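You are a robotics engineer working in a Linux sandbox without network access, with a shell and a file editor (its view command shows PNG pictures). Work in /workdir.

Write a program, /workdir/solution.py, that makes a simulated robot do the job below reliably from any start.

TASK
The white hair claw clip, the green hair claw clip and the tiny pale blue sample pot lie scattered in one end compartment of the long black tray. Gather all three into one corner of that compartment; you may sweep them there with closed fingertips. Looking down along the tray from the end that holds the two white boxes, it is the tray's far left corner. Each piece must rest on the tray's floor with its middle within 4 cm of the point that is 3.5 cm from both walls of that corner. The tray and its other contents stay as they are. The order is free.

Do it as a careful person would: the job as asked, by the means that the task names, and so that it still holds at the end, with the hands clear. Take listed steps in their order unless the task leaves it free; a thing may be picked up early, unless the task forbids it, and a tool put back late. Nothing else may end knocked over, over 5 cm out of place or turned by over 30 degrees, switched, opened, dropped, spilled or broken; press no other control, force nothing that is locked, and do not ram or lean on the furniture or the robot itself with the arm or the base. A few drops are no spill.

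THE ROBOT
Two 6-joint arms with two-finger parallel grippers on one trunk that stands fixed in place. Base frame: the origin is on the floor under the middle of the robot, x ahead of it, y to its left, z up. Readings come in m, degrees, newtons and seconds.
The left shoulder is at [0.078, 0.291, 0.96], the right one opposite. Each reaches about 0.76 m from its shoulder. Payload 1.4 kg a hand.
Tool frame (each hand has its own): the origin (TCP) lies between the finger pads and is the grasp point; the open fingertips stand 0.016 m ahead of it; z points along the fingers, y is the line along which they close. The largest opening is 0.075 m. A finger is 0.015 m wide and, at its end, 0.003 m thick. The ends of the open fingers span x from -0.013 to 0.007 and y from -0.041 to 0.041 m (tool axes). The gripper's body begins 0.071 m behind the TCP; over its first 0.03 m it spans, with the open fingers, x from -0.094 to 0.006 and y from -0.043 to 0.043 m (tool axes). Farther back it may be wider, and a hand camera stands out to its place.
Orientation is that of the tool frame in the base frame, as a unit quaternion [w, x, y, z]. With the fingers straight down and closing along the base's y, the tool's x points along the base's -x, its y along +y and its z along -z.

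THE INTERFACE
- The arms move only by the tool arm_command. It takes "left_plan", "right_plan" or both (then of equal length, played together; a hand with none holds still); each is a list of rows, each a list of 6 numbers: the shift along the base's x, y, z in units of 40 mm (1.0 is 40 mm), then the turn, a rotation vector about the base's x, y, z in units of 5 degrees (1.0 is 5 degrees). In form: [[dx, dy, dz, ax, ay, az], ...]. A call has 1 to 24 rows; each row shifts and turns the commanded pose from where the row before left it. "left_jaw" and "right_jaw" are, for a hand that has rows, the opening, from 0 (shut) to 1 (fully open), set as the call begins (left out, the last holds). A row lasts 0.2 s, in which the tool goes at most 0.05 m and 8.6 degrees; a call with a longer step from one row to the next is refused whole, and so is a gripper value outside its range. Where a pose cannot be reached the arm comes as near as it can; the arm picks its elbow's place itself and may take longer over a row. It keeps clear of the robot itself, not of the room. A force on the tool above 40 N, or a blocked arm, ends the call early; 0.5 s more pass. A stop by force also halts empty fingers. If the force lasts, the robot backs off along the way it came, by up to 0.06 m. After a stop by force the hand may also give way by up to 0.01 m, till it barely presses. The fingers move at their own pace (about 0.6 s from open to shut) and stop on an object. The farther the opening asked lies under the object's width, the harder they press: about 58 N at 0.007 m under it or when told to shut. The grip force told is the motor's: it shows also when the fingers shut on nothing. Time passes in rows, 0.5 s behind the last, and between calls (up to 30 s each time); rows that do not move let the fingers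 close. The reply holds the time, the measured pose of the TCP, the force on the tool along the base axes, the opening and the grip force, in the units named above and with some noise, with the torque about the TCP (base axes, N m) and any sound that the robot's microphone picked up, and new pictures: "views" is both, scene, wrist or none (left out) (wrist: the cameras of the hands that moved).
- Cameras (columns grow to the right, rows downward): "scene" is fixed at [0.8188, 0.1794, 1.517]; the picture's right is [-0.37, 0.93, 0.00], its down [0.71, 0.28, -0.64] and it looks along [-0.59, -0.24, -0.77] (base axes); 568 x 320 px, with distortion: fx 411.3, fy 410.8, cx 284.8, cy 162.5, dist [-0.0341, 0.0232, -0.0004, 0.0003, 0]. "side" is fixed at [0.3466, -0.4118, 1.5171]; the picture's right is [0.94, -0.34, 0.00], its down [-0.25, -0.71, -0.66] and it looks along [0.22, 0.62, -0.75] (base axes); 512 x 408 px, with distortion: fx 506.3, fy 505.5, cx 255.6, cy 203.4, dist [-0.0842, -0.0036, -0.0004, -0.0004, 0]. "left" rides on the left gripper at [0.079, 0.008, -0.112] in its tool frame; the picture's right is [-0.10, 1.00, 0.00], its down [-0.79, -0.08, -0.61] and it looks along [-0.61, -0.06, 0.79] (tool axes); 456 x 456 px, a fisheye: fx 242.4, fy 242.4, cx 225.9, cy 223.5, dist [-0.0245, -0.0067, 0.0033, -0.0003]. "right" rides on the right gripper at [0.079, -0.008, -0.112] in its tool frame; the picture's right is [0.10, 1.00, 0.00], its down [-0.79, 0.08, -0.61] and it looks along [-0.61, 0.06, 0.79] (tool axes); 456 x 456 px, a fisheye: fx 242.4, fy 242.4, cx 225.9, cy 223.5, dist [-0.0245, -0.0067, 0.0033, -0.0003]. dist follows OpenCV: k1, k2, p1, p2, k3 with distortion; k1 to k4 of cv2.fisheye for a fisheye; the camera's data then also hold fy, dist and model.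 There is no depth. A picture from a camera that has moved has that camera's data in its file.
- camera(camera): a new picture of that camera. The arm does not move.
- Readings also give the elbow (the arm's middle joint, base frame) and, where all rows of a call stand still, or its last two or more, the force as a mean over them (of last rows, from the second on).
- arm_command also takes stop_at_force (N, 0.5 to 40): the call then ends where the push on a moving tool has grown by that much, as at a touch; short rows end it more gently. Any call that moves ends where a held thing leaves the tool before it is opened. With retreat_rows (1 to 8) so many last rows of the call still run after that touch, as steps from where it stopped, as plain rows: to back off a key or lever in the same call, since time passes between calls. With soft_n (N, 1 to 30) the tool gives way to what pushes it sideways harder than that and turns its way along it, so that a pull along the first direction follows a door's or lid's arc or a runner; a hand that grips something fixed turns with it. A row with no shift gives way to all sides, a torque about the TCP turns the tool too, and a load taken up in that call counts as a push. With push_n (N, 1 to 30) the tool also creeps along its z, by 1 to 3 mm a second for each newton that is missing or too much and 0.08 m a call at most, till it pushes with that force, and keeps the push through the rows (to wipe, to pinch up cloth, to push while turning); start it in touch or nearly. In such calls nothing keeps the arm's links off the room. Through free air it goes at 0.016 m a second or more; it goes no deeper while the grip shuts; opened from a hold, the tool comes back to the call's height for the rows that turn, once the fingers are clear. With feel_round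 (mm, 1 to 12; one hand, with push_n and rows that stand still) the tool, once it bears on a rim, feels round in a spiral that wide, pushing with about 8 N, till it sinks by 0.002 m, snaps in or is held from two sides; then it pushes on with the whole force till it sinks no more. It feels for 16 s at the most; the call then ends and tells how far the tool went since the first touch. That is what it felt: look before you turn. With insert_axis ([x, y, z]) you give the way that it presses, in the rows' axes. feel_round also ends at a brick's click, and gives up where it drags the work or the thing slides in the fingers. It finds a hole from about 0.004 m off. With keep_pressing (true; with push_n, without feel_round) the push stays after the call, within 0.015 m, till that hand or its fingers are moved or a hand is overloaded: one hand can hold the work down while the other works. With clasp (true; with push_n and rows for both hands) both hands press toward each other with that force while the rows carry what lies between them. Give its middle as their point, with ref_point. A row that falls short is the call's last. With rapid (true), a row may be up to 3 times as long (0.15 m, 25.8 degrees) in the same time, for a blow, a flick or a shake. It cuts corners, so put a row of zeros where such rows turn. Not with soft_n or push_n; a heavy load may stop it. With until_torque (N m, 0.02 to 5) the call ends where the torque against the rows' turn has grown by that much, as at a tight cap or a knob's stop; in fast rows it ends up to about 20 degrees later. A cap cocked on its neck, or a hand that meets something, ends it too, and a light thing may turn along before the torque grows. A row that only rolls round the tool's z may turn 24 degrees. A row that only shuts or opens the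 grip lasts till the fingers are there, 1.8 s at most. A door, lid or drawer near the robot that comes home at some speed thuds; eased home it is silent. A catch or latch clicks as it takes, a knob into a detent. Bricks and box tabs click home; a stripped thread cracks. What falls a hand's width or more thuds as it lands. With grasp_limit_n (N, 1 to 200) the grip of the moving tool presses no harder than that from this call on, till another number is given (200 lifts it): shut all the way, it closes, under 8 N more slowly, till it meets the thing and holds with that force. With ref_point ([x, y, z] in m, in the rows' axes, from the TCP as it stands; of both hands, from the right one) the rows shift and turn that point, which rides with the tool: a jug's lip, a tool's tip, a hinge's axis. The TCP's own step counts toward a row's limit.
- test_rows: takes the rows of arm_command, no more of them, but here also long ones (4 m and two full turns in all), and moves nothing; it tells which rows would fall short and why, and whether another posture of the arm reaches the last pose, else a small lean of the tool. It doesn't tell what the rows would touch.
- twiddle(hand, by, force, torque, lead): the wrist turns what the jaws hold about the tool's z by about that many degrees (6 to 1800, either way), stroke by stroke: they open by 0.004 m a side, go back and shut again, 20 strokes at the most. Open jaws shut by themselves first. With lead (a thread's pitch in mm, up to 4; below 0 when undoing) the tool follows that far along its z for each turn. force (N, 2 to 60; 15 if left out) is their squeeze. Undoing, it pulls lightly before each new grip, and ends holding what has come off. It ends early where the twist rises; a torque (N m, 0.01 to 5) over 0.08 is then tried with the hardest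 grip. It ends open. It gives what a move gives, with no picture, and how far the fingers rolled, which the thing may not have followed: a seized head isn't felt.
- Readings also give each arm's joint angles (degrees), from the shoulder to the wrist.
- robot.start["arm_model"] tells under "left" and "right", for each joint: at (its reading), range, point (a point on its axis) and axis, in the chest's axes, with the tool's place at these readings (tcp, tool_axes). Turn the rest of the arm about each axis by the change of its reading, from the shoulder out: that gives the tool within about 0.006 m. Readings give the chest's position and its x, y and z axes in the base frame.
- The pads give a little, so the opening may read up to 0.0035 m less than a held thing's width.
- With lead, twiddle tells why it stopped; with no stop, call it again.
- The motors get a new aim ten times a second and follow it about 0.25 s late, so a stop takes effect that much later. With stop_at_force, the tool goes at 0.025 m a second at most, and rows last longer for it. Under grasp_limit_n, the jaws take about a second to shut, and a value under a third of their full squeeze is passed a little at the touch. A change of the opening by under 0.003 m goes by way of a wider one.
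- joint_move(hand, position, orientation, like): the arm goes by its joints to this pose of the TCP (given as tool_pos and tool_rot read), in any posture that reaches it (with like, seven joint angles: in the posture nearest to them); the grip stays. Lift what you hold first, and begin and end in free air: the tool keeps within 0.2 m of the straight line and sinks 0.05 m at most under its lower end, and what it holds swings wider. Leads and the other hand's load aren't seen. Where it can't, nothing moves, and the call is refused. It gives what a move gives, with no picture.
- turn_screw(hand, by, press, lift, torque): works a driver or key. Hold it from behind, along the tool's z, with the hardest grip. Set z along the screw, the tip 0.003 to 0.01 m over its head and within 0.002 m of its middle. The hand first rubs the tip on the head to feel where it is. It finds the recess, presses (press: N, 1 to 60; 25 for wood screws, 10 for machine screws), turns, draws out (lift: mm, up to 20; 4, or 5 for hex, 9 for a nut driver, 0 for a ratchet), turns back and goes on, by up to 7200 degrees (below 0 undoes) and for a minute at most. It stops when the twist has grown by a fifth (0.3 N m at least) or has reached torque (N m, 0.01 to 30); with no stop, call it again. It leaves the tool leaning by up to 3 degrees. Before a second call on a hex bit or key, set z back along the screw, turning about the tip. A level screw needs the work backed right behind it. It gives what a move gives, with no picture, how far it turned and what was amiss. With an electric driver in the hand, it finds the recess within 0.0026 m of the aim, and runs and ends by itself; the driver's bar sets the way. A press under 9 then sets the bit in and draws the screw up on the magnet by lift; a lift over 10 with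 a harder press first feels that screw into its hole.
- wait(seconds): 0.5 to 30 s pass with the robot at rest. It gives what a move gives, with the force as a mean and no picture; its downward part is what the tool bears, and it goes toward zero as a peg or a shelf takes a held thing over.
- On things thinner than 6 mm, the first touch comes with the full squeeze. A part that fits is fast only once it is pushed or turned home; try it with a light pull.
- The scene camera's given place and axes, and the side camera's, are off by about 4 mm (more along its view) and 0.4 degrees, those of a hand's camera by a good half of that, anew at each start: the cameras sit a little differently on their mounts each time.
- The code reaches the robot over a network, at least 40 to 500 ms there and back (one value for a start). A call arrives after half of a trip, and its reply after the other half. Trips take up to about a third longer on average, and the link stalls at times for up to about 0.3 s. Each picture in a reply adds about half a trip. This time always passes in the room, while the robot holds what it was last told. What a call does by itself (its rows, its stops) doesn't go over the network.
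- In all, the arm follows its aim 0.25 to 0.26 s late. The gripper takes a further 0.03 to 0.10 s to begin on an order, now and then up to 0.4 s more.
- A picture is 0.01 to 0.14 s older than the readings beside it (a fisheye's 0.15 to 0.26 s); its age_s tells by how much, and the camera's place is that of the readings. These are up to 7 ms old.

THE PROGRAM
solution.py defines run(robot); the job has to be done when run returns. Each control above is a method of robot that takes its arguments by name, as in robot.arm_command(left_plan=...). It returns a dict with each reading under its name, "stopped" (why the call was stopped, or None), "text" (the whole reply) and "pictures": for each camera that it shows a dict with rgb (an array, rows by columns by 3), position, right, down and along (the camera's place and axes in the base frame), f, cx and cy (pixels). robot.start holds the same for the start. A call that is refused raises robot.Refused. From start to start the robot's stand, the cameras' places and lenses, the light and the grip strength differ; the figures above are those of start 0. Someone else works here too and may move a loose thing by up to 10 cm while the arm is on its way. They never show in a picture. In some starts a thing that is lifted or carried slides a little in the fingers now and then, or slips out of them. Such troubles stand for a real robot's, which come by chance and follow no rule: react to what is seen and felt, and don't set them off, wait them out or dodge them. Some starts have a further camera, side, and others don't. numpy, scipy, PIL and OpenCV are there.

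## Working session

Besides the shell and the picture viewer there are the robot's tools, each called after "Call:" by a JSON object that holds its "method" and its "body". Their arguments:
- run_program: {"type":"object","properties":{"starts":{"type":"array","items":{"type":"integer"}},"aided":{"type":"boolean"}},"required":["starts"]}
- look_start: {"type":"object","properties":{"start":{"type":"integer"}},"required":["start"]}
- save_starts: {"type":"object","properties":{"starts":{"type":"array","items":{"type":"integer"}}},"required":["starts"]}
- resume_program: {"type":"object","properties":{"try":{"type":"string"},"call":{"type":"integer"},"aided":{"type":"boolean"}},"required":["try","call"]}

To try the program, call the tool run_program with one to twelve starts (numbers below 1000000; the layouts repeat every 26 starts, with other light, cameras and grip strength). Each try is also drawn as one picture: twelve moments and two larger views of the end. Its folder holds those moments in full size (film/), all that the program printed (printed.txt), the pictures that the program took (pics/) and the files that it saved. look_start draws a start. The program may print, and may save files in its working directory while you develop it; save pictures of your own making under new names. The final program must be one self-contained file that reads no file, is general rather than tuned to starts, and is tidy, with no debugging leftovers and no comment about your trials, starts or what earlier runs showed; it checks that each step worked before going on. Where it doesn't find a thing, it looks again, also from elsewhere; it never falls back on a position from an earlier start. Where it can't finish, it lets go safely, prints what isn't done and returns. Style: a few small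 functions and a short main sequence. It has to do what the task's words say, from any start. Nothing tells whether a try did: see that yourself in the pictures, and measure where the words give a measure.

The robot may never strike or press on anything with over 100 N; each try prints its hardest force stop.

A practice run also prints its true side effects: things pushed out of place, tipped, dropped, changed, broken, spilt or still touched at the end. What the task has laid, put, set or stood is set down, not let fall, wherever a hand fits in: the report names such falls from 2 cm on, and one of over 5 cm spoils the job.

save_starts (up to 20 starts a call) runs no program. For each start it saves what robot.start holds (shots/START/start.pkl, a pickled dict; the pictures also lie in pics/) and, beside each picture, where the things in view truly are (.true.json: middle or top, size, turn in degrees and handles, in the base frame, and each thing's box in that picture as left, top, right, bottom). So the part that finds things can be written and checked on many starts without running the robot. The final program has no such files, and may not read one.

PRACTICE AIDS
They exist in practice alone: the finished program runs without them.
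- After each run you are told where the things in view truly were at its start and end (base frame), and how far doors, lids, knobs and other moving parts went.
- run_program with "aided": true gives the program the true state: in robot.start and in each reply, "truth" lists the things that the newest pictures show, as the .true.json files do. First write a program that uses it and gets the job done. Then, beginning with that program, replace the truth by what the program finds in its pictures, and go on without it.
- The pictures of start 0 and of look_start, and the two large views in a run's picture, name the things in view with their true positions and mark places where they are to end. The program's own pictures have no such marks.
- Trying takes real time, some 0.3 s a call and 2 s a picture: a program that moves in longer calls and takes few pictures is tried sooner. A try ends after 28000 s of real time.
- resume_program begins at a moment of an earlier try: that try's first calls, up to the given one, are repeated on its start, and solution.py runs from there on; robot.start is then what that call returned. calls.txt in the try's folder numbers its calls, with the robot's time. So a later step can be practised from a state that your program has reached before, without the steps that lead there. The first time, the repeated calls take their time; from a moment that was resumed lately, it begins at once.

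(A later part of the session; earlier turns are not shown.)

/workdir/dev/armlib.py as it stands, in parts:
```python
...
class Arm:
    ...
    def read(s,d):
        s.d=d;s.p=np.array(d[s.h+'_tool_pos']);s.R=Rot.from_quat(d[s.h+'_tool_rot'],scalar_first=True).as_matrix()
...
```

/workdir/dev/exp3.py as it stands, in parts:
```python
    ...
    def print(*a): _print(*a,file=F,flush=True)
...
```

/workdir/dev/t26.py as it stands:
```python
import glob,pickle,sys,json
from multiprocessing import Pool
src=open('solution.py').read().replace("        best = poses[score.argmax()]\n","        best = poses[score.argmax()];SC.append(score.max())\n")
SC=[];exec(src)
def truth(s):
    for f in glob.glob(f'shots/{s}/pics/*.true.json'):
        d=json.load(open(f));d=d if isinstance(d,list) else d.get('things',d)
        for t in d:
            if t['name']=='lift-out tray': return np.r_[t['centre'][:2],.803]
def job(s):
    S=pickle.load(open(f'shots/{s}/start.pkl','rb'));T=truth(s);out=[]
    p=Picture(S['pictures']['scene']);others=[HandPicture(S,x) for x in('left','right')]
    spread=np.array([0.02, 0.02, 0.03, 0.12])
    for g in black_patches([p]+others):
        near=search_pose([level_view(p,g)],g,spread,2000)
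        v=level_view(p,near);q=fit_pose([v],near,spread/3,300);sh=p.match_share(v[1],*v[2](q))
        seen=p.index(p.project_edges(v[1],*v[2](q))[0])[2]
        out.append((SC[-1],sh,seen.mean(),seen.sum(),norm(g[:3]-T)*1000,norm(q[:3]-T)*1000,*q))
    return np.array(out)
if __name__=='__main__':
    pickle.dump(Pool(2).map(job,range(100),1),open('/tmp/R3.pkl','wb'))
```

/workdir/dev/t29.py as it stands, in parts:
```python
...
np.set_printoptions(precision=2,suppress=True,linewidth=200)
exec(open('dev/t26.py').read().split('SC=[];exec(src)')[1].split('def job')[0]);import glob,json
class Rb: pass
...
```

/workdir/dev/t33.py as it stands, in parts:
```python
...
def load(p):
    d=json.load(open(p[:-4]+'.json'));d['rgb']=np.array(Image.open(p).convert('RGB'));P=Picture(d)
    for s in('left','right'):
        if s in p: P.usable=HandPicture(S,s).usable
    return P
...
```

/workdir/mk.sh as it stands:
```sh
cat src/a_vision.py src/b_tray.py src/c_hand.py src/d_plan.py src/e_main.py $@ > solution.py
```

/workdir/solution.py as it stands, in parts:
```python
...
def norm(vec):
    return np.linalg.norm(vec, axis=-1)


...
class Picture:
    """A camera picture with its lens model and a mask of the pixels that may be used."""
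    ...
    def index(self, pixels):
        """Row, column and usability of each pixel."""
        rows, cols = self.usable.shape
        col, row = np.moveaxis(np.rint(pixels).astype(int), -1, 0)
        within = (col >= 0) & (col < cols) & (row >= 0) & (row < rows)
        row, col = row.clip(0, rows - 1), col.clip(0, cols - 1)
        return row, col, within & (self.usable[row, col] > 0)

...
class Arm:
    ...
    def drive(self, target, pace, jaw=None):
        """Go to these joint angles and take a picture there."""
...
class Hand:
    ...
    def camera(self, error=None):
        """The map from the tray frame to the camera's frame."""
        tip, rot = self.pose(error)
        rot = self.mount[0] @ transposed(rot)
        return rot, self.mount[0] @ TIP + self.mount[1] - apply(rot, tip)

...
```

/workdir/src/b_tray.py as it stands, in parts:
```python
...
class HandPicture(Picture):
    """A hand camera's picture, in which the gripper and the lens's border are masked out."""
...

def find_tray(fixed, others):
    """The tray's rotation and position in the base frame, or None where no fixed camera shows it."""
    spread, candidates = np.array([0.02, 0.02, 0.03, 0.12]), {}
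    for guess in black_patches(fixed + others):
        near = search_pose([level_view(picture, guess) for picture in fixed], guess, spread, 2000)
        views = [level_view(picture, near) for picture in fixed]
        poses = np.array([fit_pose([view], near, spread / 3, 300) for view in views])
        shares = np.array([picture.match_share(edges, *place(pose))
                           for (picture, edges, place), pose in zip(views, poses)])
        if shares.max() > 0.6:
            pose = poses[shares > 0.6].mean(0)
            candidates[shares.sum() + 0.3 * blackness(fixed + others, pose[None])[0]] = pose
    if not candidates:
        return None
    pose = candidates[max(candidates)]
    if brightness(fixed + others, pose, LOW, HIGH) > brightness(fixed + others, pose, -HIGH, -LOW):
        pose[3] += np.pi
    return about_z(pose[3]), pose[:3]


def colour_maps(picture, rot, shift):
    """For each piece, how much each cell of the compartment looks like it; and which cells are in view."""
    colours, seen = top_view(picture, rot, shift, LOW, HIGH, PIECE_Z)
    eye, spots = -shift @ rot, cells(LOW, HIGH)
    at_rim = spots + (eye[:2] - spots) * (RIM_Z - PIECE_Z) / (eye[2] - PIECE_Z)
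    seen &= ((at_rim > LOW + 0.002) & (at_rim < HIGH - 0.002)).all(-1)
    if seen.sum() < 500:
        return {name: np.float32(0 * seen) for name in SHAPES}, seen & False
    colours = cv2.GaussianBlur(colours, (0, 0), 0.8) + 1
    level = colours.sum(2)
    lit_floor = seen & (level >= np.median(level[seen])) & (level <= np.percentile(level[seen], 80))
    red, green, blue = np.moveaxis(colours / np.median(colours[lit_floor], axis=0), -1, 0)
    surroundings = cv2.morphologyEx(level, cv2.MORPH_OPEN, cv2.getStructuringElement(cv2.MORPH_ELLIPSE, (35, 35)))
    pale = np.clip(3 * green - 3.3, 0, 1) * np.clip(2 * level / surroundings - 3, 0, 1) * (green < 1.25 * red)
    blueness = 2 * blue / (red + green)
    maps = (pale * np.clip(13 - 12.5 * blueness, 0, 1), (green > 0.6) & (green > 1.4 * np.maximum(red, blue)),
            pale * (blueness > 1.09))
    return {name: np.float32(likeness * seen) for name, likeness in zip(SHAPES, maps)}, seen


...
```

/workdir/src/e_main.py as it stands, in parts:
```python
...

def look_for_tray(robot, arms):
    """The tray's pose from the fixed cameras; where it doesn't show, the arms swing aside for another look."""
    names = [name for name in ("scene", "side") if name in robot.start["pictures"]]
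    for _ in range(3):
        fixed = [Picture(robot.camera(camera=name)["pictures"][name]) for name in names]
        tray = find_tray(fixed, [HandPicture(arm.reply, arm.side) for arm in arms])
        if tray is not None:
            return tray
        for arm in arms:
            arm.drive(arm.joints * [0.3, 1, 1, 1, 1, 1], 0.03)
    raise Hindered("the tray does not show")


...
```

View /tmp/m.png

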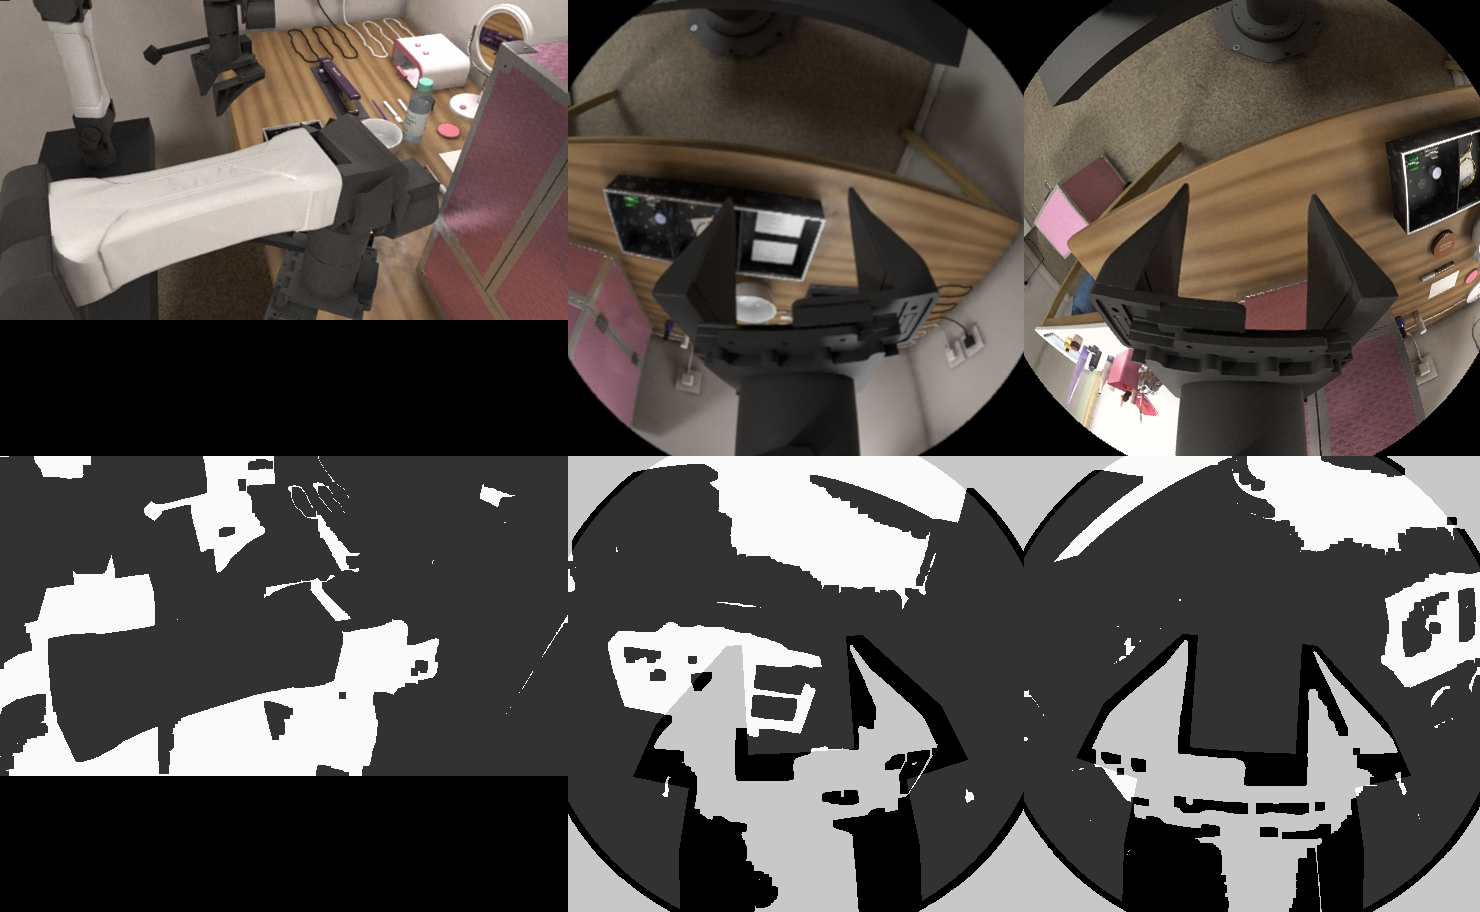

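```bash
cd /workdir && python - <<'E'
p='src/b_tray.py';s=open(p).read()
old=s[s.index('def find_tray'):s.index('def colour_maps')]
new=old.replace("def find_tray(fixed, others):","def find_tray(chosen, pictures):").replace("fixed + others","pictures").replace("in fixed]","in chosen]").replace("or None where no fixed camera shows it","or None where no chosen picture shows its edges")
s=s.replace(old,new);open(p,'w').write(s)
p='src/e_main.py';s=open(p).read()
old=s[s.index('def look_for_tray'):s.index('        for arm in arms:\n            arm.drive(arm.joints * [0.3')]
new='''def look_for_tray(robot, arms):
    """The tray's pose from the fixed cameras, else from a hand's; failing that, the arms swing aside first."""
    names = [name for name in ("scene", "side") if name in robot.start["pictures"]]
    for _ in range(3):
        fixed = [Picture(robot.camera(camera=name)["pictures"][name]) for name in names]
        left, right = (HandPicture(arm.reply, arm.side) for arm in arms)
        for chosen in (fixed, [left], [right]):
            tray = find_tray(chosen, fixed + [left, right])
            if tray is not None:
                return tray
'''
s=s.replace(old,new);open(p,'w').write(s)
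E
sh mk.sh; cat > dev/t34.py <<'E'
import glob,pickle,sys,json
from multiprocessing import Pool
exec(open('solution.py').read())
exec(open('dev/t26.py').read().split('SC=[];exec(src)')[1].split('def job')[0])
def job(s):
    S=pickle.load(open(f'shots/{s}/start.pkl','rb'));T=truth(s);out=[]
    P=dict(scene=Picture(S['pictures']['scene']),left=HandPicture(S,'left'),right=HandPicture(S,'right'))
    for n in sys.argv[3:]:
        r=find_tray([P[n]],list(P.values()))
        out.append(r and (round(norm(r[1]-T)*1000),round(np.degrees(np.arctan2(r[0][1,0],r[0][0,0])))))
    return s,*out
if __name__=='__main__':
    print(*[str(x).replace(' ','') for x in Pool(2).map(job,range(int(sys.argv[1]),int(sys.argv[2])),1)])
E
time OMP_NUM_THREADS=1 OPENBLAS_NUM_THREADS=1 python dev/t34.py 40 70 left right
```

```text
(40,(90,2),(26,-1)) (41,(18,2),(14,3)) (42,(15,-1),(18,2)) (43,(19,-4),(33,1)) (44,(87,-171),(28,-5)) (45,(20,2),(6,-1)) (46,(17,2),(43,-5)) (47,(15,-1),(14,2)) (48,(6,-1),(15,1)) (49,(8,1),(30,-4)) (50,(23,1),(8,-1)) (51,(27,1),(15,4)) (52,(23,3),(39,-3)) (53,(5,0),(12,-1)) (54,(36,7),(13,3)) (55,(13,6),(17,2)) (56,(19,3),(28,-5)) (57,(29,-3),(9,1)) (58,(26,-3),(14,-2)) (59,(3,-3),None) (60,None,(17,-3)) (61,(10,0),(15,-3)) (62,(108,2),(15,1)) (63,(15,2),(13,0)) (64,(13,-1),(36,-5)) (65,(13,-2),(18,-1)) (66,(31,2),(40,-3)) (67,(7,3),(14,4)) (68,(15,-1),(23,2)) (69,(19,-5),(34,1))
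real	6m41.516s
user	9m40.527s
sys	1m35.433s
```

```bash
cd /workdir && time OMP_NUM_THREADS=1 OPENBLAS_NUM_THREADS=1 python dev/t34.py 0 100 scene
```

```text
(0,(9,0)) (1,(7,0)) (2,(12,0)) (3,(10,0)) (4,(7,0)) (5,(8,0)) (6,(9,0)) (7,(7,0)) (8,(9,0)) (9,(9,0)) (10,(3,0)) (11,(4,-1)) (12,(12,0)) (13,(4,0)) (14,(11,0)) (15,(5,0)) (16,(8,0)) (17,(6,0)) (18,(5,0)) (19,(6,0)) (20,(6,0)) (21,(11,0)) (22,(6,0)) (23,(13,0)) (24,(11,0)) (25,(8,0)) (26,(4,0)) (27,(10,0)) (28,(10,0)) (29,(6,0)) (30,(2,0)) (31,(13,0)) (32,(5,-1)) (33,(10,0)) (34,(8,0)) (35,(3,0)) (36,(7,0)) (37,(7,0)) (38,(2,0)) (39,(7,0)) (40,(7,-1)) (41,(8,0)) (42,(8,0)) (43,(5,0)) (44,(3,-1)) (45,(6,0)) (46,(5,-1)) (47,(9,0)) (48,(7,0)) (49,(5,0)) (50,(6,0)) (51,(6,0)) (52,(5,0)) (53,(8,0)) (54,(3,0)) (55,(10,0)) (56,(4,0)) (57,(4,0)) (58,(9,0)) (59,(5,0)) (60,(6,0)) (61,(9,0)) (62,(4,0)) (63,(4,0)) (64,(7,0)) (65,(8,0)) (66,(11,0)) (67,(7,0)) (68,(8,0)) (69,(8,0)) (70,(3,0)) (71,(8,0)) (72,(6,-1)) (73,(13,0)) (74,(9,0)) (75,(12,0)) (76,(11,0)) (77,(5,-1)) (78,(6,0)) (79,(7,0)) (80,(5,0)) (81,(6,0)) (82,(4,0)) (83,(12,0)) (84,(4,-1)) (85,(5,0)) (86,(12,0)) (87,(6,0)) (88,(4,0)) (89,(5,0)) (90,(9,0)) (91,(2,0)) (92,(4,0)) (93,(8,0)) (94,(5,-1)) (95,(13,0)) (96,(9,0)) (97,(8,0)) (98,(6,0)) (99,(7,0))
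real	9m37.597s
user	13m25.715s
sys	2m47.257s
```

```bash
cd /workdir && sh mk.sh && cp solution.py old/solution_v11.py && awk 'length>120{print "long: "NR}' solution.py; grep -nE "open\(|pickle|truth|trace|inject" solution.py; grep -n "#" solution.py | cut -c1-150; python -c "import runpy;print(runpy.run_path('solution.py')['run'])"; md5sum solution.py
```

```text
16:INNER = np.array([0.0679, 0.1745])  # half width and half length inside the walls
20:LOW = -INNER  # the compartment's floor spans from LOW to HIGH
24:GOOD_MATCH, FAIR_MATCH = 0.7, 0.5  # shares of the tray's edges that must show from above and from close by
26:TIP = np.array([0.0, 0.0, 0.016])  # the fingers' end in the tool frame
27:FACE = np.array([-0.003, 0.0, -0.002])  # from the tips to where the shut fingers meet a piece
28:# Cross sections of the shut hand: depth behind the tips, least and greatest x, half thickness.
32:FRICTION = np.radians([0.17, 0.75, 0.3, 0.3, 0.3, 0.27])  # how far each moving joint trails its aim
34:SWEEP_Z, ENTRY_Z, HOVER_Z = 0.006, 0.021, 0.075  # heights of the fingertips over the floor
36:NEAR_ENOUGH, IN_CORNER = 0.029, 0.036  # from the goal: a piece needs no stroke; it counts as gathered
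37:DRIFT = np.array([0.15, 0.0, -0.2])  # how far a piece veers to the left for each unit of the hand's tilt
38:BLEND = 0.03  # the run over which the hand goes from a stroke's first tilt to its last
45:PIECE_Z = 0.014  # the height at which the pieces show their outlines
49:# A stroke runs along a way through a piece's middle; entry, landing, touch and end are distances on that line.
84:# ---------------------------------------------------------------- fitting edge models to pictures
271:# ---------------------------------------------------------------- finding the tray and the pieces
386:# ---------------------------------------------------------------- moving the hand
470:        self.error = np.zeros(6)  # the shift and the turn from the read pose to the seen one
532:# ---------------------------------------------------------------- planning the strokes
697:# ---------------------------------------------------------------- the job
<function run at 0x7f0c1a2e0220>
e457d88361e3630cba45c64cebd3434e  solution.py
```

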